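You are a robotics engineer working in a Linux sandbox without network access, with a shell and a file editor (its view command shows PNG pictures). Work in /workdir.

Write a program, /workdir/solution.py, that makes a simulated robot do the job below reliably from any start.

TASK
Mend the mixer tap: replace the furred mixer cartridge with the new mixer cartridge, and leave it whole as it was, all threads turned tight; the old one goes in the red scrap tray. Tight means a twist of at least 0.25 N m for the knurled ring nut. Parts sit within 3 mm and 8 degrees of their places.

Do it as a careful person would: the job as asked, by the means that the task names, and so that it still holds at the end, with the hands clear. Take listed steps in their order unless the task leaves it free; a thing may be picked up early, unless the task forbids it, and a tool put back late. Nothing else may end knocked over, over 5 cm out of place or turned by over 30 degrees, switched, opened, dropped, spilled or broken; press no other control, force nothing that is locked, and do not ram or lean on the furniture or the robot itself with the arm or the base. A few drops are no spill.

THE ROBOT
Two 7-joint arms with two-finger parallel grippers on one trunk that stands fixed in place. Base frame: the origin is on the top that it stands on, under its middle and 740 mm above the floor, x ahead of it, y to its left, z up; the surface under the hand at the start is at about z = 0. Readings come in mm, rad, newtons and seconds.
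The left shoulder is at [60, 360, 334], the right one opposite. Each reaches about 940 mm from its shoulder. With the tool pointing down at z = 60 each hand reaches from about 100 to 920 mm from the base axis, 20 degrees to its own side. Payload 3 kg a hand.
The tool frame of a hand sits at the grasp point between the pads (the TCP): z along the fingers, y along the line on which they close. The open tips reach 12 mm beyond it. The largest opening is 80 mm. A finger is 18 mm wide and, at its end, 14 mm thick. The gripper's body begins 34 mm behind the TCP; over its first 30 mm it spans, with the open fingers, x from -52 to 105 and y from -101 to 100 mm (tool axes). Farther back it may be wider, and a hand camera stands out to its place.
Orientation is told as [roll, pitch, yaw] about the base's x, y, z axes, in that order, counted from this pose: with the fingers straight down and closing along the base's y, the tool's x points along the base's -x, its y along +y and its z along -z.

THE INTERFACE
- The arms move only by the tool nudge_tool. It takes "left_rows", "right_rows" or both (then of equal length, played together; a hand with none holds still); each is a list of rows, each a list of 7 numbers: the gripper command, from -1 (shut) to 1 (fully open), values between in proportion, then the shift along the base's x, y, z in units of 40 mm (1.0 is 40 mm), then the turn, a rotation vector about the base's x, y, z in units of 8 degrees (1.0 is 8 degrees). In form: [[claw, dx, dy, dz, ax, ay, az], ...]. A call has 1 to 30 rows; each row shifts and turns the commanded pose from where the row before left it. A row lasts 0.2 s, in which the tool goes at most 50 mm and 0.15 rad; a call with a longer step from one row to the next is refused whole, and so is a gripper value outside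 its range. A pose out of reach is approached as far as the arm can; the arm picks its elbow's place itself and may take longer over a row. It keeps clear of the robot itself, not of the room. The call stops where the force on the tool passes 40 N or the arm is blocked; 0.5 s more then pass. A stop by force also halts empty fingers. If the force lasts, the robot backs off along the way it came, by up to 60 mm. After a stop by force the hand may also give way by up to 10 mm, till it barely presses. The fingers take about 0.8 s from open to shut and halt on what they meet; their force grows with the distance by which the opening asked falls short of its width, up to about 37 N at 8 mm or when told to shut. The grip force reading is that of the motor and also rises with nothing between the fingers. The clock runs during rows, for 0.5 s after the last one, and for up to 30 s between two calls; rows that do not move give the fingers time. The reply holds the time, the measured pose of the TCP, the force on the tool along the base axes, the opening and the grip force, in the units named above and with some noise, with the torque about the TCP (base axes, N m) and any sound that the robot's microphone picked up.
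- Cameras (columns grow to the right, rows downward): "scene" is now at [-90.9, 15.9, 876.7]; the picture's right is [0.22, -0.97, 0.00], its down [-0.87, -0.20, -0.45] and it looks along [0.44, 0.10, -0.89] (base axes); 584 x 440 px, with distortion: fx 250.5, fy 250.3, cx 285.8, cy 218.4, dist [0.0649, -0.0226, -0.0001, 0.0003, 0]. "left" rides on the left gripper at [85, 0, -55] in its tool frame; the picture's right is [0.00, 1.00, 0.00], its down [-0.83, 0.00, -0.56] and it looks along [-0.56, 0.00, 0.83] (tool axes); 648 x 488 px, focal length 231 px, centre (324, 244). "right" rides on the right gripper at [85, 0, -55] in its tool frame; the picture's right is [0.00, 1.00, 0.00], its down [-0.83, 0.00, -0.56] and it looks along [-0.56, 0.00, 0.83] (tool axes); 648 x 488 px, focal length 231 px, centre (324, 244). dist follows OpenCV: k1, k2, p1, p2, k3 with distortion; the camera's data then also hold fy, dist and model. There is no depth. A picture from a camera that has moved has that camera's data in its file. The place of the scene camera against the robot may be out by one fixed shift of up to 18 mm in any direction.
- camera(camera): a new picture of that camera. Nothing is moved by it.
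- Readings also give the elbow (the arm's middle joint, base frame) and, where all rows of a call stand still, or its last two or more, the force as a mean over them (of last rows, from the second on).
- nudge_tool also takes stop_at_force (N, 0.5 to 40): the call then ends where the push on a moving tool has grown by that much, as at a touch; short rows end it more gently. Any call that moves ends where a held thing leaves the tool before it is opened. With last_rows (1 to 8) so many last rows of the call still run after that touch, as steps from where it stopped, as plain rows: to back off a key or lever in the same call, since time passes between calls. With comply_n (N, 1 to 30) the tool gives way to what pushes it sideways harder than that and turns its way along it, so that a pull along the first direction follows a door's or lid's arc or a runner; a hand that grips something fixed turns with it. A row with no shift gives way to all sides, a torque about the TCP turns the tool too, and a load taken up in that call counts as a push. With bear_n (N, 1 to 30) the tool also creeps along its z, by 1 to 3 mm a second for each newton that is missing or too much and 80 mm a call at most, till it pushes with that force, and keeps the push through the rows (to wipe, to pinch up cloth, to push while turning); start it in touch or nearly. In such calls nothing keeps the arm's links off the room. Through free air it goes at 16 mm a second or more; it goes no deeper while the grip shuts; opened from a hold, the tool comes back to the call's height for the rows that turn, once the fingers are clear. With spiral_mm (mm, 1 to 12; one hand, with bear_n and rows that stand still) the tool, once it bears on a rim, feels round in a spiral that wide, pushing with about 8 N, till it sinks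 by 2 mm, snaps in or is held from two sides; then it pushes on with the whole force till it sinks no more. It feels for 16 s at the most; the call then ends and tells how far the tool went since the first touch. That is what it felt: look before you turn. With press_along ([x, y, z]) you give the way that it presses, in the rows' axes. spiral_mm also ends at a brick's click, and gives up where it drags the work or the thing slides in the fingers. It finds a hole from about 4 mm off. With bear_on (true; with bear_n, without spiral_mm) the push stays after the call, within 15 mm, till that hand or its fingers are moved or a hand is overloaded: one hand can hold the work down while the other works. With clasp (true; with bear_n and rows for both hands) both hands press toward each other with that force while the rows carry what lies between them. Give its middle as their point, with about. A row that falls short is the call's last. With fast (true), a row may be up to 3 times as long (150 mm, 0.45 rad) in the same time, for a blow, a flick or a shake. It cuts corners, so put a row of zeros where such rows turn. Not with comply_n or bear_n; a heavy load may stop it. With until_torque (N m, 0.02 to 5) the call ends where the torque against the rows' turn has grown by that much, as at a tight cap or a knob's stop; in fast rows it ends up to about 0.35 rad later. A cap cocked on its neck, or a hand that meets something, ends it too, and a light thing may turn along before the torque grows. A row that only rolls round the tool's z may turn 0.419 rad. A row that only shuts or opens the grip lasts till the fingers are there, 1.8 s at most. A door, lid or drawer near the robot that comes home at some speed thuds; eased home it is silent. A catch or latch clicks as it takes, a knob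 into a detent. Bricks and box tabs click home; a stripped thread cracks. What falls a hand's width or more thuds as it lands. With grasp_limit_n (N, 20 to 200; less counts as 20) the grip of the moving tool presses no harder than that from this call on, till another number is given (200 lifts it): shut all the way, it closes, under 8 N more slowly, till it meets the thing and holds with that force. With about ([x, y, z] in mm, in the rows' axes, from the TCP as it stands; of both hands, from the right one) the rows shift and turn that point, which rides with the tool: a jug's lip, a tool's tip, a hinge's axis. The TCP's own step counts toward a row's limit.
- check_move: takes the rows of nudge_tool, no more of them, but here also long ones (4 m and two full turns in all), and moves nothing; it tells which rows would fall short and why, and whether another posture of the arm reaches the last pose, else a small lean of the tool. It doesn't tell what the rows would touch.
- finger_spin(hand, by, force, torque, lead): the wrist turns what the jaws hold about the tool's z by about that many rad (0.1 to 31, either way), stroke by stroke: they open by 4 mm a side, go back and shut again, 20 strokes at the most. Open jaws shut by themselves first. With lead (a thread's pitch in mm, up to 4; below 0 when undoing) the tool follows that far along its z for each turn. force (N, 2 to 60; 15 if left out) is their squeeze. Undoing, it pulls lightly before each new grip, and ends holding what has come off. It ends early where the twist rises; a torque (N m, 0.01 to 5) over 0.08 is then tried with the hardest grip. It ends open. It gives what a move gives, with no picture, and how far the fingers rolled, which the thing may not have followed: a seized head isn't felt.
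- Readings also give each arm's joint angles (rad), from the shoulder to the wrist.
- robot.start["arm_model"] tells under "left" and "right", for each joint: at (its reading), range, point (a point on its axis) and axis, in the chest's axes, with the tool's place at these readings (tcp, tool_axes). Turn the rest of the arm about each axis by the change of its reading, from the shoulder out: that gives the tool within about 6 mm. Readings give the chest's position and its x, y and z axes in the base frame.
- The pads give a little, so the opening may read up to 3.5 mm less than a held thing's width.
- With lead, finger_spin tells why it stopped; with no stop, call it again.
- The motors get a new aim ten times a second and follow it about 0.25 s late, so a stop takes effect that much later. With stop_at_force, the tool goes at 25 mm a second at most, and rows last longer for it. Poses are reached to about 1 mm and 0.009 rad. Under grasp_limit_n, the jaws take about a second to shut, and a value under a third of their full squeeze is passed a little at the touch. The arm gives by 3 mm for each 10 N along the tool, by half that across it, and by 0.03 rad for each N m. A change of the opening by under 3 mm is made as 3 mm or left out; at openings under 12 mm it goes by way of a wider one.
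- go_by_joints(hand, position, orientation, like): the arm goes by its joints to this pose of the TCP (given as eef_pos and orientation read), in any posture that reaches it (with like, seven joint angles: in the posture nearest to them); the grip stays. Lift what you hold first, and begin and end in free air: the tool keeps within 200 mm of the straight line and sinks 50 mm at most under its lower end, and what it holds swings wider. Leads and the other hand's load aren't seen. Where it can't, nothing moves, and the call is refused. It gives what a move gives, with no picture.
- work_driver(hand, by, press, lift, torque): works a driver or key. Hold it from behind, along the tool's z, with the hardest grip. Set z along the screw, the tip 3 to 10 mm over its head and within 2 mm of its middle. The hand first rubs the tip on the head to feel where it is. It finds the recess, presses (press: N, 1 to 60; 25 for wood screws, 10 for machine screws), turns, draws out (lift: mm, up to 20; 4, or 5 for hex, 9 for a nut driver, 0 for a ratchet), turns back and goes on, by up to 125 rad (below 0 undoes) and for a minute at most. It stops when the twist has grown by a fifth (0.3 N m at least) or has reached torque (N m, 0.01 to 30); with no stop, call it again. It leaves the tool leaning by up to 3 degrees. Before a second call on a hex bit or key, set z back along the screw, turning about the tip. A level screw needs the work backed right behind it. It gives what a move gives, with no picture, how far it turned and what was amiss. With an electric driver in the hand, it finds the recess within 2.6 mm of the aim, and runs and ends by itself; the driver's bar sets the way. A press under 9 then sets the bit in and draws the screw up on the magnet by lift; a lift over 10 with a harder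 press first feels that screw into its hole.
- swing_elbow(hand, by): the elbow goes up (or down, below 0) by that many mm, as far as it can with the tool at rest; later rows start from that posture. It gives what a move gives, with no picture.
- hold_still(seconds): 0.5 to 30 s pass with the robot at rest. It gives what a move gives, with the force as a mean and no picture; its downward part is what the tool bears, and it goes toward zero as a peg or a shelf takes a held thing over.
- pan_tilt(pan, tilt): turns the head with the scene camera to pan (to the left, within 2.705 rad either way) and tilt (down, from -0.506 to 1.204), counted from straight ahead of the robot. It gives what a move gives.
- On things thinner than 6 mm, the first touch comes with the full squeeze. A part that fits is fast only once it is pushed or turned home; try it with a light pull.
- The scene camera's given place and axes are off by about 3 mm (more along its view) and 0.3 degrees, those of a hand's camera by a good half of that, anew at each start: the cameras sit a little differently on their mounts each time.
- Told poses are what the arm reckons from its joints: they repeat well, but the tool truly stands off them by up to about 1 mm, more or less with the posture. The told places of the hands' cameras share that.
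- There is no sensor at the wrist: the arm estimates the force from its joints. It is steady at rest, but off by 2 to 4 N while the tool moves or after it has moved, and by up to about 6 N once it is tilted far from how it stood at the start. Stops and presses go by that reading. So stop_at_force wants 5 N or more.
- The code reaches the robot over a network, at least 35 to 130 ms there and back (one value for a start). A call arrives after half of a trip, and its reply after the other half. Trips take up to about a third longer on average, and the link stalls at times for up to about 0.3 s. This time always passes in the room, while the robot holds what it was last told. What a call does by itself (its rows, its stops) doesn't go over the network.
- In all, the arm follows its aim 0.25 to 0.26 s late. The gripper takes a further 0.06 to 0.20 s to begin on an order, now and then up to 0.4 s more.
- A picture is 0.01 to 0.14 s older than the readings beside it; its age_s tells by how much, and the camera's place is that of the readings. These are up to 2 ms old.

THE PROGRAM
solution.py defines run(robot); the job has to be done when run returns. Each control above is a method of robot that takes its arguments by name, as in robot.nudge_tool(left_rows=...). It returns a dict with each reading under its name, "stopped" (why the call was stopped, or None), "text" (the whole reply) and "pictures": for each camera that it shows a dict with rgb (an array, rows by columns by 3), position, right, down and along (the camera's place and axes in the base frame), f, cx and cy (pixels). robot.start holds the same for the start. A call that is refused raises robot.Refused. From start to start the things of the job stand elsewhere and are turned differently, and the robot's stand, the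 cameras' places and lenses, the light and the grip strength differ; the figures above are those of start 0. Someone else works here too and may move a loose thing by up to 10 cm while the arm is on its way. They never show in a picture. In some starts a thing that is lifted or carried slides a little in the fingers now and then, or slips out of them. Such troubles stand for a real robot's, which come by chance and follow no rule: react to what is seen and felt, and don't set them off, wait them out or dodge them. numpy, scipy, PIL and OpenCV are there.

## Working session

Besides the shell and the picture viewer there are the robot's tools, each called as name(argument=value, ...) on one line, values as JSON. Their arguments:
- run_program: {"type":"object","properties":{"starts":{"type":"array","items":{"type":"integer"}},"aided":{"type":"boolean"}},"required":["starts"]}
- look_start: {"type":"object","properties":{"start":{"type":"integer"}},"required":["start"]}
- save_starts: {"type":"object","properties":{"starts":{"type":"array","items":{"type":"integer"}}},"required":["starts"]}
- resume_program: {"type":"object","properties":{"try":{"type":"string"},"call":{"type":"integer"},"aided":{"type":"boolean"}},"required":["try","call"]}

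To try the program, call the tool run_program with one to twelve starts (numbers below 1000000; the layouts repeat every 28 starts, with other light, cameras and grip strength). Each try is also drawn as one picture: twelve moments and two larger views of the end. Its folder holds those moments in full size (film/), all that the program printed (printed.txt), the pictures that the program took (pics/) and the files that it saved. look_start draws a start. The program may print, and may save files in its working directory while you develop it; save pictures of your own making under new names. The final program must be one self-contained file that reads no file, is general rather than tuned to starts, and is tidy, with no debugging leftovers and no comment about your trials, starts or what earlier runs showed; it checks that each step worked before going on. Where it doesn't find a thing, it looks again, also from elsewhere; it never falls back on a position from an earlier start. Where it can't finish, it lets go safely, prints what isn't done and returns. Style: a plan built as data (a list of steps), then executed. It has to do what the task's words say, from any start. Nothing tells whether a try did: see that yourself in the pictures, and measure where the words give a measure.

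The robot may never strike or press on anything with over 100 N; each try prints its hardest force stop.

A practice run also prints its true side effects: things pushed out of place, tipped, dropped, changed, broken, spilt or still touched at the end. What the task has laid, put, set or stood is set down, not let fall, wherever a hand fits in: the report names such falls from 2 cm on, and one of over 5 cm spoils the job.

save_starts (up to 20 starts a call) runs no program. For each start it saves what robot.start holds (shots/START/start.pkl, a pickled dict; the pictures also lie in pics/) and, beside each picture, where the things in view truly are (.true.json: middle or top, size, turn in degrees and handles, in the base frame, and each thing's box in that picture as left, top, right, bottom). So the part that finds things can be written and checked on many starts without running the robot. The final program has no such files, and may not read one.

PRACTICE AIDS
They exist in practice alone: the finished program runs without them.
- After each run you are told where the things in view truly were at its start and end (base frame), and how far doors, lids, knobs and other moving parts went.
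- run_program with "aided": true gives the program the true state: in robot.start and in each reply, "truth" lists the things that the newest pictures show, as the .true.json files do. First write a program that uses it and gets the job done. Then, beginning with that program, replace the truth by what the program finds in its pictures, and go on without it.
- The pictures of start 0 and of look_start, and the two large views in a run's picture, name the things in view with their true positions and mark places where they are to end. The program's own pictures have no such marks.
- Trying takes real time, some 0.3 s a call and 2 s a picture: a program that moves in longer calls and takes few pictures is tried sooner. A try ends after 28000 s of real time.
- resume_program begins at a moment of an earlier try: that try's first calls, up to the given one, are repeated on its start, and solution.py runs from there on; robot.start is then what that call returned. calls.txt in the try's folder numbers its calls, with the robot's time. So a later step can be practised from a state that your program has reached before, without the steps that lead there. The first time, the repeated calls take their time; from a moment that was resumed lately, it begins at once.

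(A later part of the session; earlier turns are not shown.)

```bash
cd /workdir && wc -l src/* && cut -c1-210 runs/022_start9/log.txt | sed -n 1,135p
```

```text
  332 src/a_geometry.py
  165 src/b1_things.py
  220 src/b2_vision.py
  240 src/c_rig.py
  147 src/d_bench.py
  406 src/e_job.py
 1510 total
===== find the things on the table
#1 nudge l g80 d[  0.   0. 200.] r[0. 0. 0.] n9  -> t2.5 p[460.8 317.  499.3] o[0. 0. 0.] F[-0.7  0.1 -2.7] M-0.14 w80.1  
#2 go_by l  -> t4.4 p[416.4 552.2 600.3] o[-0.11  0.11 18.91] F[ 0.3 -1.4 -1.5] M-0.3 w80.1 q[-0.57 -0.4   0.05  1.78  0.02  1.75 -0.19] 
#3 go_by l  -> t7.2 p[-51.4 664.2 779.7] o[ 0.    0.11 64.  ] F[-1.7 -0.3 -0.1] M-0.11 w80.1 q[-1.82 -0.2  -0.07  1.   -0.02  2.34 -0.79] 
#4 go_by r  -> t10.0 p[ 389.7 -668.5  699.3] o[ -0.4    0.   -31.28] F[0.1 0.2 0.7] M-0.03 w80.1 q[-0.72 -0.07 -0.02  1.15 -0.01  2.05 -0.2 ] 
#5 go_by r  -> t12.3 p[ 194.7 -739.3  736.2] o[ -0.11   0.17 -44.81] F[-0.1  1.3 -0.5] M-0.13 w80.1 q[-1.19 -0.12 -0.04  1.08 -0.01  2.18 -0.44] 
#6 go_by r  -> t14.0 p[ -49.5 -663.7  779.6] o[  0.     0.   -64.11] F[ 0.7  0.8 -0.2] M-0.08 w80.1 q[-1.84 -0.21 -0.05  1.01 -0.02  2.34 -0.78] 
#7 pan_t r  -> t15.2 p[ -49.8 -664.8  779.5] o[  0.     0.   -64.11] F[0.5 0.2 0.2] M-0.04 w80.1  
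#8 PIC scene tap(228,63,0,h-199,t0) new c(260,291,4,h-169,t0) lever(227,64,134,h-199,t3) shrou(228,64,93,h-199,t0) scrap(268,-136,0,h-184,t0)
      search [237.2 54.8 0.0 h174.3 t0.0] s0.87
      search [260.0 -154.0 0.0 h-2.6 t0.0] s1.00
      search [252.5 267.5 4.0 h0.0 t0.0] s0.89
      search [462.5 115.0 0.0 h178.0 t0.0] s0.95
===== measure the tap
#9 go_by r  -> t23.9 p[ 314.3 -743.4  639.5] o[-0.11  0.23 25.73] F[ 0.3 -0.4 -0.2] M-0.03 w80.1 q[-0.99 -0.17  0.    1.46 -0.    1.85 -1.43] 
#10 go_by r  -> t25.7 p[ 540.4 -527.9  511.3] o[ 0.11  0.29 88.18] F[ 1.3 -0.6  0.1] M-0.08 w80.1 q[-0.33 -0.16 -0.01  1.79 -0.01  1.51 -1.87] 
#11 go_by r  -> t27.9 p[ 573.7 -301.2  417.9] o[  0.     0.17 132.18] F[ 0.  -0.3 -0.3] M-0.12 w80.1 q[ 0.12 -0.14 -0.01  2.01 -0.    1.27 -2.19] 
#12 go_by r  -> t30.3 p[236.6  53.8 215.8] o[  -0.23    0.11 -125.36] F[ 0.  -0.9 -0.2] M-0.23 w80.1 q[ 1.13 -0.11  0.03  2.54  0.01  0.72 -2.94] 
    approach right side -120 lean 0 merit 29 at [237.2 54.8 0.0 h174.3 t0.0] 0.1s
#13 PIC right tap(228,63,0,h-199,t0) new c(260,291,4,h-169,t0) lever(227,64,134,h-199,t3) shrou(228,64,93,h-199,t0) scrap(268,-136,0,h-184,t0) leafl(467,129,0,h-183,t0) grey (261,291,0,h-169,t0)
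      search [228.0 61.2 0.0 h155.5 t0.0] s0.82
      fit [237.2 54.8 0.0 h174.3 t0.0] -> [228.5 63.9 0.0 h161.1 t0.0] q0.66 
      fit [228.0 61.2 0.0 h155.5 t0.0] -> [228.5 63.9 0.0 h161.1 t0.0] q0.71 
    sight [228.5 63.9 0.0 h161.1 t0.0] moved 26.5 ERR tap: 0.5 0.9 0.0 0.1 tilt 0 0.5s
#14 nudge r g80 d[-8.14 10.13 -0.8 ] r[-0.22 -0.13  6.5 ] n1  -> t32.8 p[229.   63.9 213.5] o[   0.11   -0.17 -119.  ] F[ 0.9 -0.7 -0.5] M-0.09 w80.1  
    approach right side -100 lean 0 merit 34 at [228.5 63.9 0.0 h161.1 t0.0] 0.0s
#15 PIC right tap(228,63,0,h-199,t0) new c(260,291,4,h-169,t0) lever(227,64,134,h-199,t3) shrou(228,64,93,h-199,t0) scrap(268,-136,0,h-184,t0) leafl(467,129,0,h-183,t0) grey (261,291,0,h-169,t0)
      search [236.7 68.7 0.0 h161.9 t0.0] s0.79
      fit [228.5 63.9 0.0 h161.1 t0.0] -> [228.1 63.9 0.0 h161.3 t0.0] q0.72 
      fit [236.7 68.7 0.0 h161.9 t0.0] -> [228.1 63.9 0.0 h161.3 t0.0] q0.72 
    sight [228.1 63.9 0.0 h161.3 t0.0] moved 0.5 ERR tap: 0.1 0.8 0.0 0.3 tilt 0 0.4s
#16 nudge r g80 d[0. 0. 0.] r[ -0.  -0. -56.] n7  -> t35.4 p[229.5  63.8 214.3] o[   0.17   -0.29 -175.21] F[-0.5  0.1  0.4] M-0.06 w80.1  
#17 PIC right tap(228,63,0,h-199,t0) new c(260,291,4,h-169,t0) lever(227,64,134,h-199,t3) shrou(228,64,93,h-199,t0) scrap(268,-136,0,h-184,t0) leafl(467,129,0,h-183,t0) grey (261,291,0,h-169,t0)
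#18 nudge r g80 d[-0.5  0.1 -0.8] r[ 0.13 -0.04 80.21] n10  -> t38.1 p[228.4  64.5 213.3] o[  0.11  -0.11 -94.71] F[0.3 0.4 0.3] M-0.12 w80.1  
#19 PIC right tap(228,63,0,h-199,t0) new c(260,291,4,h-169,t0) lever(227,64,134,h-199,t3) shrou(228,64,93,h-199,t0) scrap(268,-136,0,h-184,t0) leafl(467,129,0,h-183,t0) grey (261,291,0,h-169,t0)
#20 nudge r g80 d[ 0.6 -0.6  0.2] r[ -0.06   0.02 -24.29] n4  -> t39.5 p[228.2  63.7 213.1] o[   0.17   -0.11 -119.58] F[ 0.4  1.1 -0.1] M-0.07 w80.1  
#21 PIC right tap(228,63,0,h-199,t0) new c(260,291,4,h-169,t0) lever(227,64,134,h-199,t3) shrou(228,64,93,h-199,t0) scrap(268,-136,0,h-184,t0) leafl(467,129,0,h-183,t0) grey (261,291,0,h-169,t0)
      fit [228.1 63.9 132.0 h161.3 t0.0] -> [228.2 63.2 133.3 h162.6 t2.1] q0.76 
      fit [221.8 76.6 132.0 h-108.7 t0.0] -> [221.8 76.3 133.5 h-105.9 t0.9] q0.13 
      fit [209.1 70.3 132.0 h-18.7 t0.0] -> [210.2 70.3 132.3 h-19.0 t0.7] q0.21 
      fit [215.4 57.6 132.0 h71.3 t0.0] -> [216.0 59.3 132.0 h71.4 t0.2] q0.14 
#22 nudge r g80 d[ 0.  0. 70.] r[0. 0. 0.] n4  -> t42.2 p[228.8  62.7 282.5] o[   0.17   -0.11 -119.4 ] F[-1.1  0.3 -0.3] M-0.11 w80.1  
#23 nudge r g80 d[0. 0. 0.] r[  0.  -0. -56.] n7  -> t44.4 p[228.6  63.7 283.2] o[   0.29   -0.29 -175.55] F[ 0.2 -0.1  0.6] M-0.14 w80.1  
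#24 PIC right tap(228,63,0,h-199,t0) new c(260,291,4,h-169,t0) lever(227,64,134,h-199,t3) shrou(228,64,93,h-199,t0) scrap(268,-136,0,h-184,t0) leafl(467,129,0,h-183,t0) grey (261,291,0,h-169,t0)
#25 nudge r g80 d[ 0.2 -1.  -0.7] r[ 0.22 -0.05 80.15] n10  -> t47.2 p[228.4  62.4 282.1] o[  0.     0.11 -95.  ] F[ 0.  -1.   0.4] M0.0 w80.1  
#26 PIC right tap(228,63,0,h-199,t0) new c(260,291,4,h-169,t0) lever(227,64,134,h-199,t3) shrou(228,64,93,h-199,t0) scrap(268,-136,0,h-184,t0) leafl(467,129,0,h-183,t0) grey (261,291,0,h-169,t0)
#27 nudge r g80 d[0.4 0.3 0.4] r[ -0.27  -0.1  -24.41] n4  -> t48.7 p[229.3  62.1 282.9] o[   0.11   -0.4  -119.81] F[ 1.1  0.8 -0.1] M-0.24 w80.1  
#28 PIC right tap(228,63,0,h-199,t0) new c(260,291,4,h-169,t0) lever(227,64,134,h-199,t3) shrou(228,64,93,h-199,t0) scrap(268,-136,0,h-184,t0) leafl(467,129,0,h-183,t0) grey (261,291,0,h-169,t0)
      fit [228.1 63.9 0.0 h161.3 t0.0] -> [227.6 63.7 0.0 h161.3 t0.0] q0.70 [-0.92  0.34  0.45  0.05  0.13  0.06]
===== take the lever off
#29 go_by r  -> t51.4 p[227.8  63.7 215.2] o[   0.11    0.11 -153.9 ] F[-0.3  0.3 -0.3] M0.04 w80.1 q[ 1.07 -0.1   0.12  2.52  0.01  0.72 -2.41] 
    approach right side -135 lean 0 merit 33 at [227.6 63.7 132.0 h161.3 t0.0] 0.1s
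#30 PIC right tap(228,63,0,h-199,t0) new c(260,291,4,h-169,t0) lever(227,64,134,h-199,t3) shrou(228,64,93,h-199,t0) scrap(268,-136,0,h-184,t0) leafl(467,129,0,h-183,t0) grey (261,291,0,h-169,t0)
      search [234.1 68.5 0.0 h160.3 t0.0] s0.85
      fit [227.6 63.7 0.0 h161.3 t0.0] -> [227.4 63.8 0.0 h161.2 t0.0] q0.72 
      fit [234.1 68.5 0.0 h160.3 t0.0] -> [227.4 63.8 0.0 h161.2 t0.0] q0.72 
    sight [227.4 63.8 0.0 h161.2 t0.0] moved 0.2 ERR tap: -0.6 0.7 0.0 0.2 tilt 0 0.4s
>> take lever
#31 nudge r g72 d[  0.    0.  -35.2] r[0. 0. 0.] n9 stop_at_force=9 -> t54.2 p[227.9  62.6 180.1] o[   0.11    0.11 -153.72] F[0.2 0.8 0.8] M0.04 w72.0  
#32 PIC right tap(228,63,0,h-199,t0) new c(260,291,4,h-169,t0) lever(227,64,134,h-199,t3) shrou(228,64,93,h-199,t0) scrap(268,-136,0,h-184,t0) leafl(467,129,0,h-183,t0) grey (261,291,0,h-169,t0)
      fit [227.4 63.8 0.0 h161.2 t0.0] -> [227.7 63.9 0.0 h161.2 t0.0] q0.73 
    sight [227.7 63.9 0.0 h161.2 t0.0] moved 0.3 ERR tap: -0.3 0.8 0.0 0.2 tilt 0 0.1s
#33 nudge r g72 d[-0.24  1.25 -0.1 ] r[ 0.05  0.15 -0.04] n1  -> t55.4 p[227.4  64.2 179.7] o[   0.11    0.11 -153.72] F[ 0.2 -0.4  0.8] M-0.05 w72.0  
#34 nudge r g72 d[ 0.26 -0.35  0.3 ] r[ 0.05  0.15 -0.04] n1  -> t56.1 p[227.7  64.1 179.7] o[  -0.11   -0.4  -153.84] F[0.3 0.1 0.8] M-0.06 w72.0  
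#35 nudge r g72 d[-0.04 -0.25  0.3 ] r[ 0.07 -0.41  0.08] n1  -> t56.9 p[227.7  64.  180.2] o[   0.11    0.11 -153.72] F[-0.6 -0.3 -0.5] M-0.07 w72.0  
#36 nudge r g72 d[  0.    0.  -29.2] r[0. 0. 0.] n8 stop_at_force=9 -> t59.0 p[227.9  64.1 150.6] o[   0.11    0.   -153.78] F[0.4 0.9 0.2] M0.04 w72.0  
#37 nudge r g0 d[0. 0. 0.] r[0. 0. 0.] n1  -> t60.7 p[228.1  63.7 150.1] o[  -0.23    0.23 -153.78] F[-0.3 -0.4 -0.7] M0.05 w47.6  
#38 nudge r g0 d[ 0.  0. 40.] r[0. 0. 0.] n11  -> t63.6 p[227.8  64.1 190.2] o[  -0.23    0.23 -153.78] F[-0.7 -0.7 -0.2] M-0.14 w47.6  
#39 nudge r g0 d[ 0.   0.  23.9] r[0. 0. 0.] n2  -> t65.3 p[227.3  64.9 214.1] o[  -0.23    0.23 -153.78] F[ 1.  -0.8 -1.1] M-0.27 w47.6  
>> park
#40 go_by r  -> t74.8 p[ 328.2 -148.   154.7] o[-3.84  5.1  82.39] F[ 0.3  0.5 -1.2] M-0.15 w47.6 q[ 0.54 -0.25  0.17  2.89 -0.13  0.53 -0.62] 
#41 go_by r  -> t75.9 p[ 440.2 -230.4  207.9] o[ 0.    0.29 44.92] F[-0.4  1.9 -2.6] M-0.1 w47.6 q[ 0.33 -0.23 -0.    2.69 -0.    0.69 -0.45] 
#42 go_by r  -> t76.9 p[ 439.7 -230.2  147.4] o[-0.17  0.29 45.03] F[-1.1 -0.5 -0.3] M0.03 w47.6 q[ 0.33 -0.07  0.    2.72 -0.01  0.49 -0.45] 
    approach right side -135 lean 0 merit 33 at [440.0 -230.0 -0.0 h0.0 t0.0] 0.9s
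#43 PIC right tap(228,63,0,h-199,t0) new c(260,291,4,h-169,t0) lever(440,-230,130,h0,t1) shrou(228,64,93,h-199,t0) scrap(268,-136,0,h-184,t0) leafl(467,129,0,h-183,t0)
      fit [440.0 -230.0 129.3 h0.1 t0.1] -> [440.3 -229.7 131.0 h-0.7 t0.1] q0.52 
    sight_held in hand [-0.87 -0.05 16.44] ERR lever: 0.3 0.3 0.5 -0.7 tilt 1 0.2s
>> set_down
#44 nudge r g0 d[ -0.34  -0.29 -85.96] r[ 0.   -0.08  0.74] n5  -> t78.7 p[ 439.5 -230.9   61.3] o[-0.46  0.11 45.49] F[ 0.4  0.4 -0.6] M-0.05 w47.6  
#45 nudge r g0 d[  0.     0.   -51.86] r[0. 0. 0.] n13 stop_at_force=7.0 -> t82.0 p[ 439.7 -230.5   17.2] o[-0.46  0.11 45.49] F[0.5 0.7 0.9] M-0.06 w47.6  STOP stopped in row 13 (right hand): the force on the 
#46 nudge r g0 d[ 0.    0.   -7.76] r[0. 0. 0.] n2 stop_at_force=7.0 -> t83.0 p[ 439.4 -230.6   17.2] o[-0.46  0.11 45.49] F[ 0.4 -0.1  0. ] M-0.06 w47.6  STOP stopped in row 2 (right hand): the force on the to
#47 nudge r g72 d[0. 0. 0.] r[0. 0. 0.] n1  -> t84.2 p[ 439.3 -230.6   17.1] o[-0.46  0.11 45.49] F[ 0.1 -0.2  0.4] M-0.09 w71.8  
#48 nudge r g72 d[  0.    0.  130.3] r[0. 0. 0.] n7  -> t86.1 p[ 438.7 -230.9  147. ] o[-0.46  0.11 45.49] F[-0.5  1.1 -0.7] M-0.06 w71.8  
===== take the stop ring off
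#49 go_by r  -> t88.5 p[ 345.6 -137.2  150.5] o[-4.41 -4.3  74.89] F[ 1.2 -0.1  0.5] M-0.14 w71.8 q[ 0.57 -0.21  0.1   2.91  0.01  0.33 -0.64] 
#50 go_by r  -> t90.3 p[227.9  64.8 215.1] o[ -0.11  -0.11 101.3 ] F[ 0.1 -0.1 -0.1] M-0.11 w71.8 q[ 1.14 -0.09  0.06  2.52  0.01  0.72 -0.58] 
    approach right side 120 lean 0 merit 33 at [227.7 63.9 127.0 h161.2 t0.0] 0.2s
#51 PIC right tap(228,63,0,h-199,t0) new c(260,291,4,h-169,t0) ring(228,64,127,h-199,t0) lever(440,-230,0,h1,t0) nut(228,64,99,h-199,t0) shrou(228,64,93,h-199,t0) old c(227,64,75,h-199,t0) scrap(268,-136,0,h-18
      search [232.4 56.4 0.0 h160.3 t0.0] s0.85
      fit [227.7 63.9 0.0 h161.2 t0.0] -> [227.5 63.4 0.0 h161.2 t0.0] q0.69 
      fit [232.4 56.4 0.0 h160.3 t0.0] -> [227.5 63.4 0.0 h161.2 t0.0] q0.69 
    sight [227.5 63.4 0.0 h161.2 t0.0] moved 0.5 ERR tap: -0.5 0.3 0.0 0.2 tilt 0 0.4s
>> take ring
#52 nudge r g47 d[  0.    0.  -58.1] r[0. 0. 0.] n15 stop_at_force=9 -> t94.4 p[228.1  63.8 156. ] o[ -0.11  -0.23 101.3 ] F[ 0.4 -0.1  0. ] M-0.01 w46.8  
#53 PIC right tap(228,63,0,h-199,t0) new c(260,291,4,h-169,t0) ring(228,64,127,h-199,t0) lever(440,-230,0,h1,t0) nut(228,64,99,h-199,t0) shrou(228,64,93,h-199,t0) old c(227,64,75,h-199,t0) scrap(268,-136,0,h-18
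      fit [227.5 63.4 0.0 h161.2 t0.0] -> [227.8 63.7 0.0 h161.2 t0.0] q0.71 
    sight [227.8 63.7 0.0 h161.2 t0.0] moved 0.5 ERR tap: -0.2 0.6 0.0 0.2 tilt 0 0.1s
#54 nudge r g47 d[-0.29 -0.14  1.  ] r[-0.25  0.07 -0.06] n1  -> t95.4 p[227.   64.2 157.1] o[  0.     0.29 101.18] F[ 0.9  0.4 -1. ] M-0.12 w46.8  
#55 nudge r g47 d[ 0.81 -0.54 -0.1 ] r[0.28 0.06 0.06] n1  -> t96.1 p[228.3  62.7 157. ] o[ -0.11  -0.11 101.3 ] F[ 0.4 -1.3  0.5] M-0.1 w46.8  
#56 nudge r g47 d[-0.49  0.96 -0.  ] r[-0.13  0.09 -0.06] n1  -> t97.1 p[227.2  64.6 157. ] o[ -0.11  -0.23 101.3 ] F[1.1 0.2 1.2] M-0.15 w46.8  
#57 nudge r g47 d[ 0.61 -0.94 -0.  ] r[-0.25  0.07 -0.06] n1  -> t97.8 p[227.9  63.4 157.1] o[  0.52   0.23 101.3 ] F[ 1.1 -0.4  0.9] M-0.11 w46.8  
#58 nudge r g47 d[  0.    0.  -17.1] r[0. 0. 0.] n5 stop_at_force=9 -> t99.4 p[228.1  63.6 139.9] o[  0.52   0.29 101.3 ] F[-0.3 -1.8  0.1] M0.04 w46.8  
#59 nudge r g0 d[0. 0. 0.] r[0. 0. 0.] n1  -> t100.5 p[228.1  63.6 140. ] o[  0.52   0.23 101.3 ] F[-0.3 -2.   0.1] M0.04 w22.9  
#60 nudge r g0 d[ 0.  0. 40.] r[0. 0. 0.] n11  -> t103.3 p[228.2  63.1 180.7] o[  0.52   0.23 101.3 ] F[-0.6  0.3  0.1] M-0.19 w22.9  
#61 nudge r g0 d[ 0.   0.  34.3] r[0. 0. 0.] n2  -> t104.3 p[227.7  63.7 213.9] o[  0.52   0.29 101.3 ] F[ 0.2  0.1 -0.2] M-0.21 w22.9  
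>> park
#62 go_by r  -> t116.1 p[418.1   6.5 474.1] o[ -2.41   4.98 107.2 ] F[-0.5  0.9 -0.3] M-0.04 w22.9 q[ 0.65 -0.15  0.17  1.88 -0.07  1.42 -1.04] 
#63 go_by r  -> t118.7 p[ 640.2 -190.3  142.8] o[  0.52   0.23 150.23] F[0.1 0.1 0.5] M0.0 w22.9 q[-0.47  0.59  0.8   1.98 -0.59  0.82 -1.95] 
    approach right side -30 lean 1 merit 17 at [640.0 -190.0 0.0 h0.0 t0.0] 0.6s
#64 PIC right tap(228,63,0,h-199,t0) new c(260,291,4,h-169,t0) ring(641,-190,130,h-150,t0) lever(440,-230,0,h1,t0) shrou(228,64,93,h-199,t0) scrap(268,-136,0,h-184,t0) leafl(467,129,0,h-183,t0)
      fit [640.0 -190.3 129.8 h-149.8 t0.0] -> [640.3 -189.8 130.6 h-150.0 t0.0] q0.92 
    sight_held in hand [-0.23 -0.54 12.16] ERR ring: -0.7 0.2 0.6 -0.0 tilt 0 0.1s
>> set_down
#65 nudge r g0 d[ -0.26  -0.16 -85.64] r[ 0.   -0.    0.05] n5  -> t120.5 p[ 639.4 -189.6   57.6] o[  0.4    0.23 150.23] F[ 0.5 -0.7  0.2] M-0.02 w22.9  
#66 nudge r g0 d[  0.     0.   -52.44] r[0. 0. 0.] n14 stop_at_force=7.0 -> t123.8 p[ 639.9 -189.3   12.9] o[  0.52   0.23 150.23] F[-0.4  0.1  0.3] M-0.1 w22.9  STOP stopped in row 14 (right hand): the force o
#67 nudge r g0 d[ 0.    0.   -7.74] r[0. 0. 0.] n2 stop_at_force=7.0 -> t124.8 p[ 640.3 -189.8   12.9] o[  0.52   0.23 150.11] F[0.5 0.3 1.6] M-0.14 w22.9  STOP stopped in row 2 (right hand): the force on the t
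#68 nudge r g47 d[0. 0. 0.] r[0. 0. 0.] n1  -> t126.0 p[ 640.3 -189.7   12.8] o[  0.52   0.23 150.11] F[0.4 0.2 1.3] M-0.14 w46.8  
#69 nudge r g47 d[  0.   0. 130.] r[0. 0. 0.] n7  -> t128.0 p[ 639.4 -190.4  142.9] o[  0.4    0.23 150.11] F[ 0.6  0.7 -0.5] M-0.16 w46.8  
===== take the shroud off
#70 go_by r  -> t132.4 p[ 489.9 -117.7  442.8] o[ 22.52  26.93 167.59] F[ 1.3 -1.4  0.7] M-0.12 w46.8 q[ 0.05 -0.26  0.62  2.08 -0.47  1.32 -2.05] 
#71 go_by r  -> t135.1 p[227.7  64.  214.4] o[  0.    -0.06 101.07] F[ 1.1 -0.1 -0.5] M-0.05 w46.8 q[ 1.13 -0.09  0.06  2.52  0.01  0.72 -0.58] 
    approach right side 120 lean 0 merit 32 at [227.8 63.7 93.0 h161.2 t0.0] 1.3s
#72 PIC right tap(228,63,0,h-199,t0) new c(260,291,4,h-169,t0) lever(440,-230,0,h1,t0) nut(228,64,99,h-199,t0) shrou(228,64,93,h-199,t0) old c(227,64,75,h-199,t0) scrap(268,-136,0,h-184,t0) leafl(467,129,0,h-18
      search [232.6 59.7 0.0 h158.7 t0.0] s0.85
      fit [227.8 63.7 0.0 h161.2 t0.0] -> [227.7 63.7 0.0 h161.2 t0.0] q0.70 
      fit [232.6 59.7 0.0 h158.7 t0.0] -> [227.7 63.7 0.0 h161.2 t0.0] q0.70 
    sight [227.7 63.7 0.0 h161.2 t0.0] moved 0.1 ERR tap: -0.3 0.7 0.0 0.2 tilt 0 0.4s
>> take shroud
#73 nudge r g79 d[  0.    0.  -70.4] r[0. 0. 0.] n18 stop_at_force=9 -> t139.8 p[227.9  64.1 145.3] o[  0.    -0.06 101.18] F[0.2 1.1 1.1] M0.01 w78.8  
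#74 PIC right tap(228,63,0,h-199,t0) new c(260,291,4,h-169,t0) lever(440,-230,0,h1,t0) nut(228,64,99,h-199,t0) shrou(228,64,93,h-199,t0) old c(227,64,75,h-199,t0) scrap(268,-136,0,h-184,t0) leafl(467,129,0,h-18
      fit [227.7 63.7 0.0 h161.2 t0.0] -> [227.7 63.8 0.0 h161.3 t0.0] q0.71 
    sight [227.7 63.8 0.0 h161.3 t0.0] moved 0.1 ERR tap: -0.3 0.8 0.0 0.3 tilt 0 0.1s
#75 nudge r g79 d[-0.22 -0.29 -1.3 ] r[-0.06 -0.01  0.07] n1  -> t140.8 p[228.   63.1 143.6] o[  0.    -0.06 101.18] F[-0.5 -0.3  0.6] M-0.05 w78.8  
#76 nudge r g79 d[-0.32  0.71  0.4 ] r[-0.06 -0.01  0.07] n1  -> t141.5 p[227.8  64.2 143.7] o[  0.    -0.06 101.18] F[ 0.  -0.4  0.4] M-0.04 w78.8  
#77 nudge r g79 d[-0.12 -0.39  0.3 ] r[-0.06 -0.01  0.07] n1  -> t142.3 p[227.8  64.1 143.6] o[  0.    -0.06 101.18] F[-0.1 -0.7  0.4] M-0.02 w78.8  
```

```bash
cd /workdir && cat > dev/lg.sh <<'E'
#!/bin/sh
# usage: lg.sh file from-pattern nlines
grep -v "PIC\|      fit\|      search" $1 | sed 's/r\[[ 0.-]*\]//; s/stopped in row \([0-9]*\) ([a-z]* hand): the force on the tool changed.*/row\1/' | sed -n "/$2/,\$p" | head -${3:-60} | tr -s ' ' | cut -c1-${4:-200}
E
chmod +x dev/lg.sh; dev/lg.sh runs/022_start9/log.txt "===== unscrew" 130
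```

```text
===== unscrew the ring nut
#91 go_by r -> t178.0 p[ 410.9 -152.7 314.5] o[-0.52 0.29 96.6 ] F[0.7 1.2 1.5] M-0.09 w78.8 q[ 0.52 -0.41 0.01 2.54 -0. 1. -1.15] 
#92 go_by r -> t179.8 p[227.7 64.1 215. ] o[ 0.11 0.29 101.18] F[0.9 0.4 0.8] M-0.02 w78.8 q[ 1.14 -0.09 0.05 2.51 0. 0.73 -0.57] 
 approach right side 120 lean 0 merit 161 at [227.7 63.8 0.0 h161.3 t0.0] 0.5s
 sight [227.6 64.2 0.0 h161.2 t0.0] moved 0.5 ERR tap: -0.4 1.2 0.0 0.2 tilt 0 0.4s
#94 nudge r g66 d[ 0. 0. -70.5] n18 stop_at_force=9 -> t184.4 p[227.5 64.1 145.1] o[ -0.11 -0.11 101.18] F[ 0.7 -0.1 0.8] M-0.03 w65.8 
 sight [227.7 63.8 0.0 h161.2 t0.0] moved 0.5 ERR tap: -0.3 0.7 0.0 0.2 tilt 0 0.1s
#96 nudge r g66 d[ 0.22 -0.32 -0.6 ] r[-0.13 0.09 0.07] n1 -> t185.4 p[227.5 64. 143.6] o[ -0.11 0. 101.18] F[0.1 0.4 0.3] M-0.03 w65.8 
#97 nudge r g66 d[ 0.22 -0.22 0.9 ] r[-0.02 0.11 0.07] n1 -> t186.2 p[228.3 63. 144.9] o[ -0.11 -0.11 101.18] F[ 0.2 -0.1 0. ] M-0.14 w65.8 
#98 nudge r g66 d[-0.58 0.78 -0.4 ] r[-0.13 0.09 0.07] n1 -> t186.9 p[227.6 64.1 144.7] o[ 0.29 0.17 101.59] F[ 0. -0.3 -0.9] M-0.14 w65.8 
#99 nudge r g66 d[ 0.12 -0.32 -0.2 ] r[ 0.23 -0.25 -0.34] n1 -> t187.7 p[227.4 64.3 144.7] o[ 0.29 0.17 101.07] F[ 0.9 0.2 -0.4] M-0.18 w65.8 
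#100 nudge r g66 d[ 0. 0. -22.2] n6 stop_at_force=9 -> t189.5 p[227.6 64.2 122.3] o[ 0.29 0.17 101.07] F[ 0.7 -0.3 -0.2] M0.0 w65.8 
#101 nudge r g66 d[ 0.12 -0.42 0.2 ] r[ 0.06 -0.35 -63.82] n8 -> t191.7 p[227.7 63.4 122.1] o[-0.29 0. 36.9 ] F[-0.3 0.9 0.2] M-0.13 w65.8 
#102 nudge r g66 d[0.02 0.38 0.4 ] r[0.23 0.17 0.35] n1 -> t192.4 p[227.5 63.2 122. ] o[ 0.11 -0.23 37.59] F[0.9 0.1 0.5] M-0.08 w65.8 
#103 nudge r g66 d[0.22 0.58 0.5 ] r[-0.23 0.11 -0.34] n1 -> t193.2 p[227.8 64.4 123.3] o[-0.34 0. 37.13] F[ 0.3 0.3 -0.1] M-0.1 w65.8 
#104 nudge r g66 d[-0.08 -0.62 -0.8 ] r[0.27 0.21 0.12] n1 -> t194.0 p[227.5 63.2 122. ] o[ 0.4 0.11 37.59] F[ 0.4 -0.2 0.3] M-0.14 w65.8 
#105 nudge r g0 d[0. 0. 0.] n1 -> t195.7 p[227.6 63.2 122.2] o[ 0.4 0.11 37.59] F[0.3 0. 0.3] M-0.05 w48.4 
#106 nudge r g0 d[0. 0. 0.53] r[ 0. 0. 128.] n16 -> t199.4 p[228.3 63.3 122.5] o[ 0.4 0.11 165.58] F[3.9 0.5 0.2] M-0.13 w48.4 
#107 nudge r g66 d[0. 0. 0.] n1 -> t200.4 p[227.2 63.4 122.4] o[ 0.4 0.11 165.58] F[ 0.3 -0.2 0.3] M-0.13 w66.3 
#108 nudge r g66 d[0.52 0.38 0.1 ] r[ 0.24 -0.46 -128.33] n16 -> t204.2 p[227.3 63.5 122.2] o[-0.11 0.11 37.07] F[ 1.7 -0.1 -0.2] M-0.12 w66.3 
#109 nudge r g66 d[0.42 0.28 0.3 ] r[ 0.16 -0.02 0.18] n1 -> t204.9 p[228. 63.3 122.3] o[-0.17 0.11 37.07] F[ 0.4 -0.6 -1. ] M-0.13 w66.3 
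#110 nudge r g66 d[-0.28 0.48 0.2 ] r[0.21 0.01 0.18] n1 -> t205.7 p[228.1 64.5 122.2] o[ 0.17 -0.17 37.59] F[ 0.1 -0.4 0.7] M-0.13 w66.3 
#111 nudge r g66 d[-0.38 -0.72 0.3 ] r[-0.24 0.03 -0.34] n1 -> t206.5 p[227.5 63.8 123.2] o[ 0.23 -0.17 37.13] F[0.3 1.1 1.7] M-0.07 w66.3 
#112 nudge r g0 d[0. 0. 0.] n1 -> t208.1 p[228.1 63.4 123.4] o[-0.11 0. 37.13] F[ 2.4 -0.4 0.4] M-0.17 w48.1 
#113 nudge r g0 d[0. 0. 0.53] r[ 0. 0. 128.] n16 -> t211.9 p[228.1 63.4 123.9] o[ -0.11 -0.11 165.3 ] F[ 4.4 -1.9 3.8] M-0.18 w48.1 
#114 nudge r g66 d[0. 0. 0.] n1 -> t213.3 p[228.1 63.4 123.8] o[ -0.11 -0.11 165.3 ] F[ 1.4 -0.4 0.4] M-0.16 w66.0 
#115 nudge r g66 d[-0.38 0.38 -1.3 ] r[ -0.17 0.11 -128.05] n16 -> t217.1 p[227.6 63.4 121.7] o[ 0.17 -0.17 37.13] F[ 0.4 -0.1 -0.1] M-0.06 w66.0 
#116 nudge r g66 d[0.12 0.38 0.8 ] r[-0.24 0.03 0.12] n1 -> t217.8 p[227.7 63.8 121.9] o[-0.17 0.11 37.18] F[-0.6 -0.8 -0.8] M-0.08 w66.0 
#117 nudge r g66 d[ 0.02 -0.02 0.6 ] r[0.21 0.01 0.06] n1 -> t218.6 p[227.6 64.1 122.9] o[-0.17 0.11 37.18] F[-0.4 -0.8 -0.7] M-0.13 w66.0 
#118 nudge r g66 d[ 0.12 -0.32 -0.4 ] r[0.21 0.01 0.06] n1 -> t219.4 p[227.6 63.9 122.8] o[ 0.23 -0.23 37.18] F[ 0.3 -1.2 -0.5] M-0.12 w66.0 
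#119 nudge r g0 d[0. 0. 0.] n1 -> t221.1 p[228. 63.6 122.9] o[ 0.23 -0.17 37.13] F[ 0.1 -0.7 -0.1] M-0.16 w48.1 
#120 nudge r g0 d[0. 0. 0.53] r[ 0. 0. 128.] n16 -> t224.8 p[228. 63.5 123.3] o[ 0.17 0.11 165.47] F[-1.3 -0.8 3.1] M-0.17 w48.1 
#121 nudge r g66 d[0. 0. 0.] n1 -> t226.0 p[228.1 63.5 122.5] o[ 0.17 0.11 165.47] F[-0.5 0. -0.2] M-0.1 w66.0 
#122 nudge r g66 d[-0.38 0.28 -0. ] r[ 0.18 -0.18 -128.22] n16 -> t229.7 p[227.7 63.9 122.4] o[ 0.11 -0.11 37.01] F[-0.3 -0.5 0.9] M-0.03 w66.0 
#123 nudge r g0 d[0. 0. 0.] n1 -> t231.4 p[228.5 63.4 122.5] o[ 0.11 -0.11 37.07] F[ 1.6 1. -1.2] M-0.06 w48.4 
#124 nudge r g0 d[0. 0. 0.53] r[ 0. 0. 128.] n16 -> t235.2 p[228.2 63.4 123. ] o[ 0.11 -0.29 165.18] F[-2.3 -1.3 2.8] M-0.07 w48.4 
#125 nudge r g66 d[0. 0. 0.] n1 -> t236.1 p[228.2 63.4 122. ] o[ 0.11 -0.34 165.3 ] F[-0.3 -0.6 0.3] M-0.04 w66.3 
#126 nudge r g66 d[-0.48 0.38 0.5 ] r[ -0.18 -0.34 -64.05] n8 -> t238.3 p[226.5 63.7 123.6] o[ 0.11 0.29 101.18] F[-0.1 -0.1 0.4] M-0.01 w66.3 
#127 nudge r g66 d[ 0. 0. 91.4] n5 -> t239.8 p[227.1 63.5 214.9] o[ 0.11 0.17 101.18] F[-0.1 1. 0. ] M-0.15 w66.3 
 approach right side 120 lean 0 merit 163 at [227.7 63.8 0.0 h161.2 t0.0] 0.0s
 sight [227.7 63.9 0.0 h161.2 t0.0] moved 0.1 ERR tap: -0.3 0.8 0.0 0.2 tilt 0 0.4s
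#129 nudge r g66 d[ 0. 0. -70.4] n18 stop_at_force=9 -> t245.4 p[227. 63.6 144.9] o[ 0.11 0.29 101.3 ] F[ 0.6 -0.2 0.7] M-0.01 w66.3 
 sight [227.9 63.8 0.0 h161.2 t0.0] moved 0.2 ERR tap: -0.1 0.8 0.0 0.2 tilt 0 0.1s
#131 nudge r g66 d[ 0.91 0.21 -0.4 ] r[ 0.3 -0.06 -0.08] n1 -> t246.3 p[228.2 63.1 143.8] o[ 0. -0.17 101.3 ] F[-0.7 0.6 0.3] M-0.04 w66.3 
#132 nudge r g66 d[-0.29 0.71 0.7 ] r[-0.17 -0.03 -0.09] n1 -> t247.1 p[227.3 64.2 145. ] o[ 0. 0.23 100.84] F[ 1.1 -0.3 0.3] M-0.13 w66.3 
#133 nudge r g66 d[ 0.61 -0.39 -0.5 ] r[0.22 0.04 0.37] n1 -> t247.8 p[228.1 64.5 144.2] o[ 0. 0.11 101.36] F[0. 0.4 1.1] M-0.02 w66.3 
#134 nudge r g66 d[-0.19 -0.69 0.3 ] r[ 0.11 0.02 -0.14] n1 -> t248.6 p[227.9 63.8 144.9] o[ 0. 0.11 101.36] F[0.3 1.4 0.6] M-0.05 w66.3 
#135 nudge r g66 d[ 0. 0. -22.4] n6 stop_at_force=9 -> t250.4 p[227.8 63.9 122.6] o[ 0. 0.11 101.36] F[0.2 0. 0.5] M0.0 w66.3 
#136 nudge r g66 d[ 0.11 -0.09 -0.1 ] r[ 0.11 -0.04 -64.14] n8 -> t252.6 p[227.7 63.4 122.2] o[-0.11 -0.4 36.9 ] F[0.1 0.9 0.5] M-0.06 w66.3 
#137 nudge r g66 d[0.21 0.41 0.3 ] r[-0.15 0.39 0.32] n1 -> t253.4 p[228. 64.2 122.7] o[ 0.23 0. 37.47] F[-0.2 -1.3 0.5] M-0.14 w66.3 
#138 nudge r g66 d[-0.09 -0.39 -0.2 ] r[-0.18 -0.14 -0.26] n1 -> t254.2 p[227.7 63.4 122.7] o[-0.23 0.34 37.01] F[-0.8 -0.3 0.6] M-0.14 w66.3 
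#139 nudge r g66 d[ 0.21 0.41 -0.2 ] r[ 0.39 -0.14 0.2 ] n1 -> t254.9 p[227.8 64.5 122.5] o[-0.11 -0.4 37.01] F[ 0.3 0.5 -0.1] M-0.1 w66.3 
#140 nudge r g0 d[0. 0. 0.] n1 -> t256.4 p[228.4 63.6 122.6] o[-0.11 -0.4 37.41] F[-0.6 0.1 0.6] M-0.05 w48.4 
#141 nudge r g0 d[0. 0. 0.53] r[ 0. 0. 128.] n16 -> t260.2 p[227.5 63.4 123. ] o[ 0. -0.4 165.7] F[-2.9 -2.7 4.4] M-0.17 w48.4 
#142 nudge r g66 d[0. 0. 0.] n1 -> t261.6 p[227.5 63.4 123. ] o[ -0.11 -0.4 165.81] F[ 0.4 -0.7 0.9] M-0.15 w66.3 
#143 nudge r g66 d[ 0.41 0.41 -0.5 ] r[ -0.52 0.04 -128.6 ] n17 -> t265.5 p[228. 63.7 122. ] o[ 0. 0.11 36.5 ] F[-0.6 0.4 0.8] M-0.1 w66.3 
#144 nudge r g66 d[-0.09 0.11 0.5 ] r[ 0.07 -0.09 0.72] n1 -> t266.3 p[228.1 63.7 123. ] o[ 0. 0.11 37.18] F[-0.1 0. -0.1] M-0.11 w66.3 
#145 nudge r g66 d[-0.19 0.11 -0.5 ] r[ 0.07 -0.09 0.03] n1 -> t267.1 p[228. 63.7 123. ] o[ 0. 0.11 37.18] F[ 0.1 -0.3 0.1] M-0.12 w66.3 
#146 nudge r g66 d[-0.09 0.11 -0.5 ] r[ 0.07 -0.09 0.03] n1 -> t267.9 p[228.2 63.7 121.7] o[ 0.23 -0.11 37.47] F[ 0.4 -1.1 0.7] M-0.09 w66.3 
#147 nudge r g0 d[0. 0. 0.] n1 -> t269.3 p[228.4 63.4 121.6] o[ 0.23 0. 37.47] F[ 0.6 -4.9 2.4] M-0.05 w48.1 
#148 nudge r g0 d[0. 0. 0.53] r[ 0. 0. 128.] n16 -> t273.1 p[227.9 63.5 122.2] o[ 0.4 -0.34 165.47] F[ 0. -5.6 1.5] M-0.23 w48.1 
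#149 nudge r g66 d[0. 0. 0.] n1 -> t274.1 p[228.1 64.6 121.7] o[ 0.06 -0.29 165.58] F[-0.7 -1.1 1.5] M-0.15 w66.0 
#150 nudge r g66 d[-0.19 -0.79 0.8 ] r[ -0.34 -0.14 -128.37] n17 -> t278.0 p[227.9 64.4 122. ] o[ 0.23 -0.11 36.84] F[ 0.4 -0.5 0.4] M-0.07 w66.0 
#151 nudge r g66 d[ 0.01 -0.59 0.5 ] r[-0.25 -0.05 0.37] n1 -> t278.8 p[227.6 63.4 121.8] o[-0.17 0.23 37.47] F[-0.2 0.3 0.1] M-0.12 w66.0 
#152 nudge r g66 d[0.31 0.41 0.7 ] r[ 0.28 -0.08 -0.26] n1 -> t279.6 p[227.5 63.7 122.7] o[-0.17 0.23 37.47] F[ 0.6 -0.3 -0.3] M-0.13 w66.0 
#153 nudge r g66 d[ 0.41 0.11 -0.2 ] r[ 0.28 -0.08 -0.26] n1 -> t280.3 p[228.7 64.5 122.9] o[ 0.23 0. 36.9 ] F[0.4 0.4 0.3] M-0.11 w66.0 
#154 nudge r g0 d[0. 0. 0.] n1 -> t282.0 p[229. 64.2 122.8] o[ 0.11 0. 36.9 ] F[ 0.5 -0.6 0.7] M-0.1 w48.4 
#155 nudge r g0 d[0. 0. 0.53] r[ 0. 0. 128.] n16 -> t285.8 p[227.1 63.6 123.3] o[ 0.17 -0.11 165.18] F[-3.4 -0.4 0.5] M-0.13 w48.4 
#156 nudge r g66 d[0. 0. 0.] n1 -> t286.7 p[228.1 63.7 123.3] o[ 0.17 -0.11 165.18] F[ 0.8 -0.1 -0.7] M-0.12 w66.3 
#157 nudge r g66 d[-0.19 0.11 -0.8 ] r[ -0.1 -0.24 -127.97] n16 -> t290.5 p[228.8 64.1 121.2] o[ 0.11 -0.23 37.01] F[ 0.6 0.1 -0.3] M-0.13 w66.3 
#158 nudge r g66 d[-0.89 -0.29 1.3 ] r[-0.23 0.11 0.2 ] n1 -> t291.3 p[227.4 63.7 122.5] o[ 0.11 -0.23 37.01] F[-0.6 -0.4 0.2] M-0.23 w66.3 
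#159 nudge r g66 d[ 0.51 0.11 -0. ] r[-0.23 0.11 0.2 ] n1 -> t292.0 p[228.3 63.8 122.5] o[-0.29 0.06 37.53] F[-0.2 0.1 -0.2] M-0.18 w66.3 
#160 nudge r g66 d[-0.39 0.01 -0. ] r[ 0.26 0.13 -0.32] n1 -> t292.8 p[227.4 64. 122.3] o[ 0. 0.52 37.01] F[0. 0. 1.2] M-0.14 w66.3 
#161 nudge r g0 d[0. 0. 0.] n1 -> t294.5 p[227.8 63.4 122.4] o[ 0. 0.52 36.9 ] F[-0.2 -4.1 2.5] M-0.18 w48.4 
#162 nudge r g0 d[0. 0. 0.53] r[ 0. 0. 128.] n16 -> t298.2 p[228.2 63.3 122.9] o[ 0.17 0.4 165.07] F[ 3.5 -3.8 0.7] M-0.06 w48.4 
#163 nudge r g0 d[ 0. 0. 10.] n3 stop_at_force=8 -> t299.3 p[228.2 63.2 122.9] o[ 0.17 0.52 165.18] F[ 1. -1.3 1.2] M-0.04 w48.4 STOP row3
#164 nudge r g66 d[0. 0. 0.] n1 -> t300.3 p[227.9 64.1 123.1] o[ 0.17 0.52 165.18] F[1.3 0.5 1. ] M-0.06 w66.3 
#165 nudge r g66 d[ 0.01 -0.29 -0.6 ] r[ 0.52 0.24 -63.97] n8 -> t302.4 p[227.6 63.7 121.7] o[ -0.17 -0.23 101.13] F[ 0.3 -0.3 0.8] M-0.06 w66.3 
#166 nudge r g66 d[ 0. 0. 93.3] n5 -> t304.0 p[227.6 64. 215.2] o[ -0.17 -0.23 101.13] F[ 1.1 0.6 -0.3] M-0.14 w66.3 
 approach right side 120 lean 0 merit 163 at [227.9 63.8 0.0 h161.2 t0.0] 0.1s
 sight [227.7 63.4 0.0 h161.1 t0.0] moved 0.5 ERR tap: -0.3 0.4 0.0 0.1 tilt 0 0.4s
#168 nudge r g66 d[ 0. 0. -70.7] n18 stop_at_force=9 -> t310.0 p[227.5 64.1 145.3] o[ -0.23 -0.17 101.24] F[ 0. -0.3 -0.6] M-0.04 w66.3 
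 sight [228.2 63.7 0.0 h161.1 t0.0] moved 0.6 ERR tap: 0.2 0.6 0.0 0.1 tilt 0 0.1s
#170 nudge r g66 d[ 0.72 -0.43 -0.8 ] r[-0.21 0.19 -0.12] n1 -> t311.0 p[227.9 64. 144.7] o[ -0.23 -0.17 101.13] F[ 1.1 0. -0.1] M-0.05 w66.3 
#171 nudge r g66 d[ 0.32 -0.33 -0.2 ] r[-0.21 0.19 -0. ] n1 -> t311.8 p[228.9 63.1 144.6] o[ 0.4 0.17 101.13] F[ 0.8 -0.7 -0.2] M-0.1 w66.3 
#172 nudge r g66 d[-0.68 0.57 -0.1 ] r[ 0.25 -0.36 -0. ] n1 -> t312.5 p[227.7 63.5 144.3] o[ -0.17 -0.17 101.24] F[0.6 0.5 1.3] M-0.15 w66.3 
#173 nudge r g66 d[0.52 0.17 0.2 ] r[-0.2 0.14 -0.12] n1 -> t313.4 p[228.5 64.1 144.3] o[ 0.29 0.11 100.73] F[-0.8 0.4 1.5] M-0.16 w66.3 
#174 nudge r g66 d[ 0. 0. -21.8] n6 stop_at_force=9 -> t315.1 p[228.9 64.2 122.7] o[ 0.17 0. 100.84] F[0.2 0. 0. ] M-0.04 w66.3 
#175 nudge r g66 d[-0.68 -0.53 -0.2 ] r[ -0.06 -0.17 -63.72] n8 -> t317.3 p[227.9 63.3 123.3] o[ 0.11 -0.11 37.01] F[ 0. -0.1 1.9] M-0.05 w66.3 
#176 nudge r g66 d[ 0.32 0.37 -0.8 ] r[-0.16 0.02 0.11] n1 -> t318.2 p[228.2 63.3 121.8] o[-0.34 0.17 37.18] F[0.2 0. 1.3] M-0.04 w66.3 
#177 nudge r g66 d[0.02 0.37 0.7 ] r[ 0.38 0.07 -0.06] n1 -> t319.0 p[228.2 64.3 122.9] o[ 0.11 -0.11 37.18] F[-0.4 0.1 0.8] M-0.1 w66.3 
#178 nudge r g66 d[ 0.02 -0.63 -0.4 ] r[-0.16 0.02 -0.06] n1 -> t319.8 p[228. 63.4 122.6] o[ 0.11 -0.11 37.18] F[ 0.1 -1.1 0.5] M-0.14 w66.3 
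#179 nudge r g0 d[0. 0. 0.] n1 -> t321.4 p[228. 63.4 122.6] o[ 0. -0.11 37.18] F[-0.2 -0.8 0.9] M-0.13 w48.1 
#180 nudge r g0 d[0. 0. 0.53] r[ 0. 0. 128.] n16 -> t325.2 p[227.9 63.7 122.8] o[ 0. -0.11 165.3 ] F[ 0.7 -0.5 0.8] M-0.09 w48.1 
#181 nudge r g0 d[ 0. 0. 10.] n3 stop_at_force=8 -> t326.3 p[227.9 63.6 132.8] o[ 0. 0. 165.18] F[ 0.5 1.8 -1.2] M-0.18 w48.1 
#182 nudge r g0 d[ 0. 0. 35.] n9 -> t328.7 p[228.3 63.8 167.2] o[ 0. 0. 165.18] F[ 0.2 0.9 -1.1] M-0.23 w48.1 
#183 nudge r g0 d[ 0. 0. 47.8] n3 -> t329.9 p[227.8 63.2 215. ] o[ 0. -0.11 165.18] F[ 0.3 0.1 -1.2] M-0.16 w48.1 
>> park
#184 go_by r -> t344.5 p[337.2 176.8 530.6] o[-39.88 3.72 154.3 ] F[-0.4 2.8 0.9] M-0.16 w48.1 q[ 0.66 -0.24 0.41 2.07 0.12 0.59 -1.7 ] 
#185 go_by r -> t347.3 p[ 660.3 -288.8 149.4] o[-0.11 0. 64.17] F[ 0.9 0.3 -0.2] M-0.11 w48.1 q[ 0.08 0.41 0.04 2.01 -0.03 0.72 -0.98] 
 approach right side -116 lean 0 merit 32 at [660.0 -290.0 0.0 h0.0 t0.0] 0.4s
 sight_held in hand [ 0.9 0.24 18.57] ERR nut: -0.3 -0.5 0.8 0.0 tilt 0 0.1s
>> set_down
#187 nudge r g0 d[ 0.29 -0.52 -85.82] r[0.15 0.05 0. ] n5 -> t349.9 p[ 660.5 -289.9 63.4] o[ 0. 0. 64.17] F[-0.6 0.4 0. ] M-0.11 w48.1 
#188 nudge r g0 d[ 0. 0. -51.82] n13 stop_at_force=7.0 -> t353.1 p[ 660.8 -290.1 18.8] o[-0.11 0. 64.17] F[1.1 1.1 0. ] M-0.14 w48.1 STOP row13
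#189 nudge r g0 d[ 0. 0. -7.22] n2 stop_at_force=7.0 -> t354.2 p[ 660.9 -290. 18.8] o[-0.11 0. 64.17] F[0.6 0.4 1.1] M-0.07 w48.1 STOP row2
#190 nudge r g72 d[0. 0. 0.] n1 -> t355.3 p[ 660.8 -290. 18.7] o[-0.11 0. 64.17] F[0.8 0.2 0.7] M-0.07 w72.3 
#191 nudge r g72 d[ 0. 0. 130.7] n7 -> t357.3 p[ 660.4 -290.6 150.2] o[-0.11 0. 64.17] F[-1.2 0. -0.1] M-0.11 w72.3 
===== put the furred cartridge in the scrap tray
#192 go_by r -> t360.2 p[446.3 -76.5 437.5] o[-0.8 1.09 96.72] F[-0.4 0.2 0.4] M-0.24 w72.3 q[ 0.61 -0.26 0.03 2.08 -0.02 1.31 -1.04] 
#193 go_by r -> t362.4 p[227.7 63.4 214.8] o[-0.29 -0.17 71.1 ] F[ 0.5 -0.2 0.3] M0.0 w72.3 q[ 1.14 -0.1 0.06 2.52 0. 0.72 -0.05] 
 approach right side 90 lean 0 merit 33 at [228.2 63.7 75.0 h161.1 t0.0] 0.8s
 sight [227.7 63.7 0.0 h161.1 t0.0] moved 0.5 ERR tap: -0.3 0.6 0.0 0.1 tilt 0 0.3s
>> take old cartridge
#195 nudge r g34 d[ 0. 0. -40.8] n11 stop_at_force=9 -> t365.5 p[228.4 63.4 173.8] o[-0.17 -0.17 71.1 ] F[ 0.2 0.2 -0.1] M0.01 w33.3 
 sight [227.9 63.7 0.0 h161.0 t0.0] moved 0.3 ERR tap: -0.1 0.7 0.0 -0.0 tilt 0 0.1s
#197 nudge r g34 d[-0.52 0.32 0.2 ] r[-0.11 0.22 -0.11] n1 -> t366.5 p[228.2 63.3 173.9] o[ 0.29 0. 71.1 ] F[1. 1.2 0.9] M-0.02 w33.3 
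#198 nudge r g34 d[-0.32 0.42 0.1 ] r[-0.09 -0.27 -0.11] n1 -> t367.3 p[226.8 64.5 174.9] o[-0.4 0.29 71.1 ] F[ 0.5 -0.3 -0.2] M-0.15 w33.3 
#199 nudge r g34 d[ 1.08 -0.78 -0.9 ] r[ 0.4 0.29 -0.11] n1 -> t368.1 p[228.1 63.6 174.1] o[ 0.29 0. 70.59] F[-0.6 -1. 0.9] M-0.14 w33.3 
#200 nudge r g34 d[-0.22 0.12 -0.1 ] r[-0.09 -0.27 0.41] n1 -> t368.9 p[228.2 63.5 173.8] o[-0.11 -0.11 71.22] F[-1. -0.5 0.7] M-0.17 w33.3 
#201 nudge r g34 d[ 0. 0. -31.8] n8 stop_at_force=9 -> t371.1 p[228.5 63.8 142. ] o[-0.23 -0.11 71.1 ] F[0.5 0. 1.1] M-0.04 w33.3 
#202 nudge r g0 d[0. 0. 0.] n1 -> t372.3 p[228.5 63.7 141.9] o[-0.23 -0.11 71.1 ] F[ 0.3 -0.1 0.9] M-0.05 w9.6 
#203 nudge r g0 d[ 0. 0. 40.] n11 -> t375.0 p[228.3 64.1 181.6] o[-0.23 -0.17 71.1 ] F[0.1 1. 0.3] M-0.17 w9.6 
#204 nudge r g0 d[ 0. 0. 33.3] n2 -> t376.0 p[228. 63.7 214.6] o[-0.23 -0.11 71.1 ] F[ 0.3 0.3 -0.8] M-0.21 w9.6 
FAILED Failure('no arm can get there') File "solution.py", line 1366, in scrap
 stance, _ = self.hover('scrap tray', middle, lambda: self.stances(
 ~~~~~~~~~~^^^^^^^^^^^^^^^^^^^^^^^^^^^^^^^^^^^^^^^^^^^^
 middle(), self.carrying(30 * DEG), RISE - 20, ['scrap tray'], 40))
 ^^^^^^^^^^^^^^^^^^^^^^^^^^^^^^^^^^^^^^^^^^^^^^^^^^^^^^^^^^^^^^^^^^
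 File "solution.py", line 1152, in hover
```

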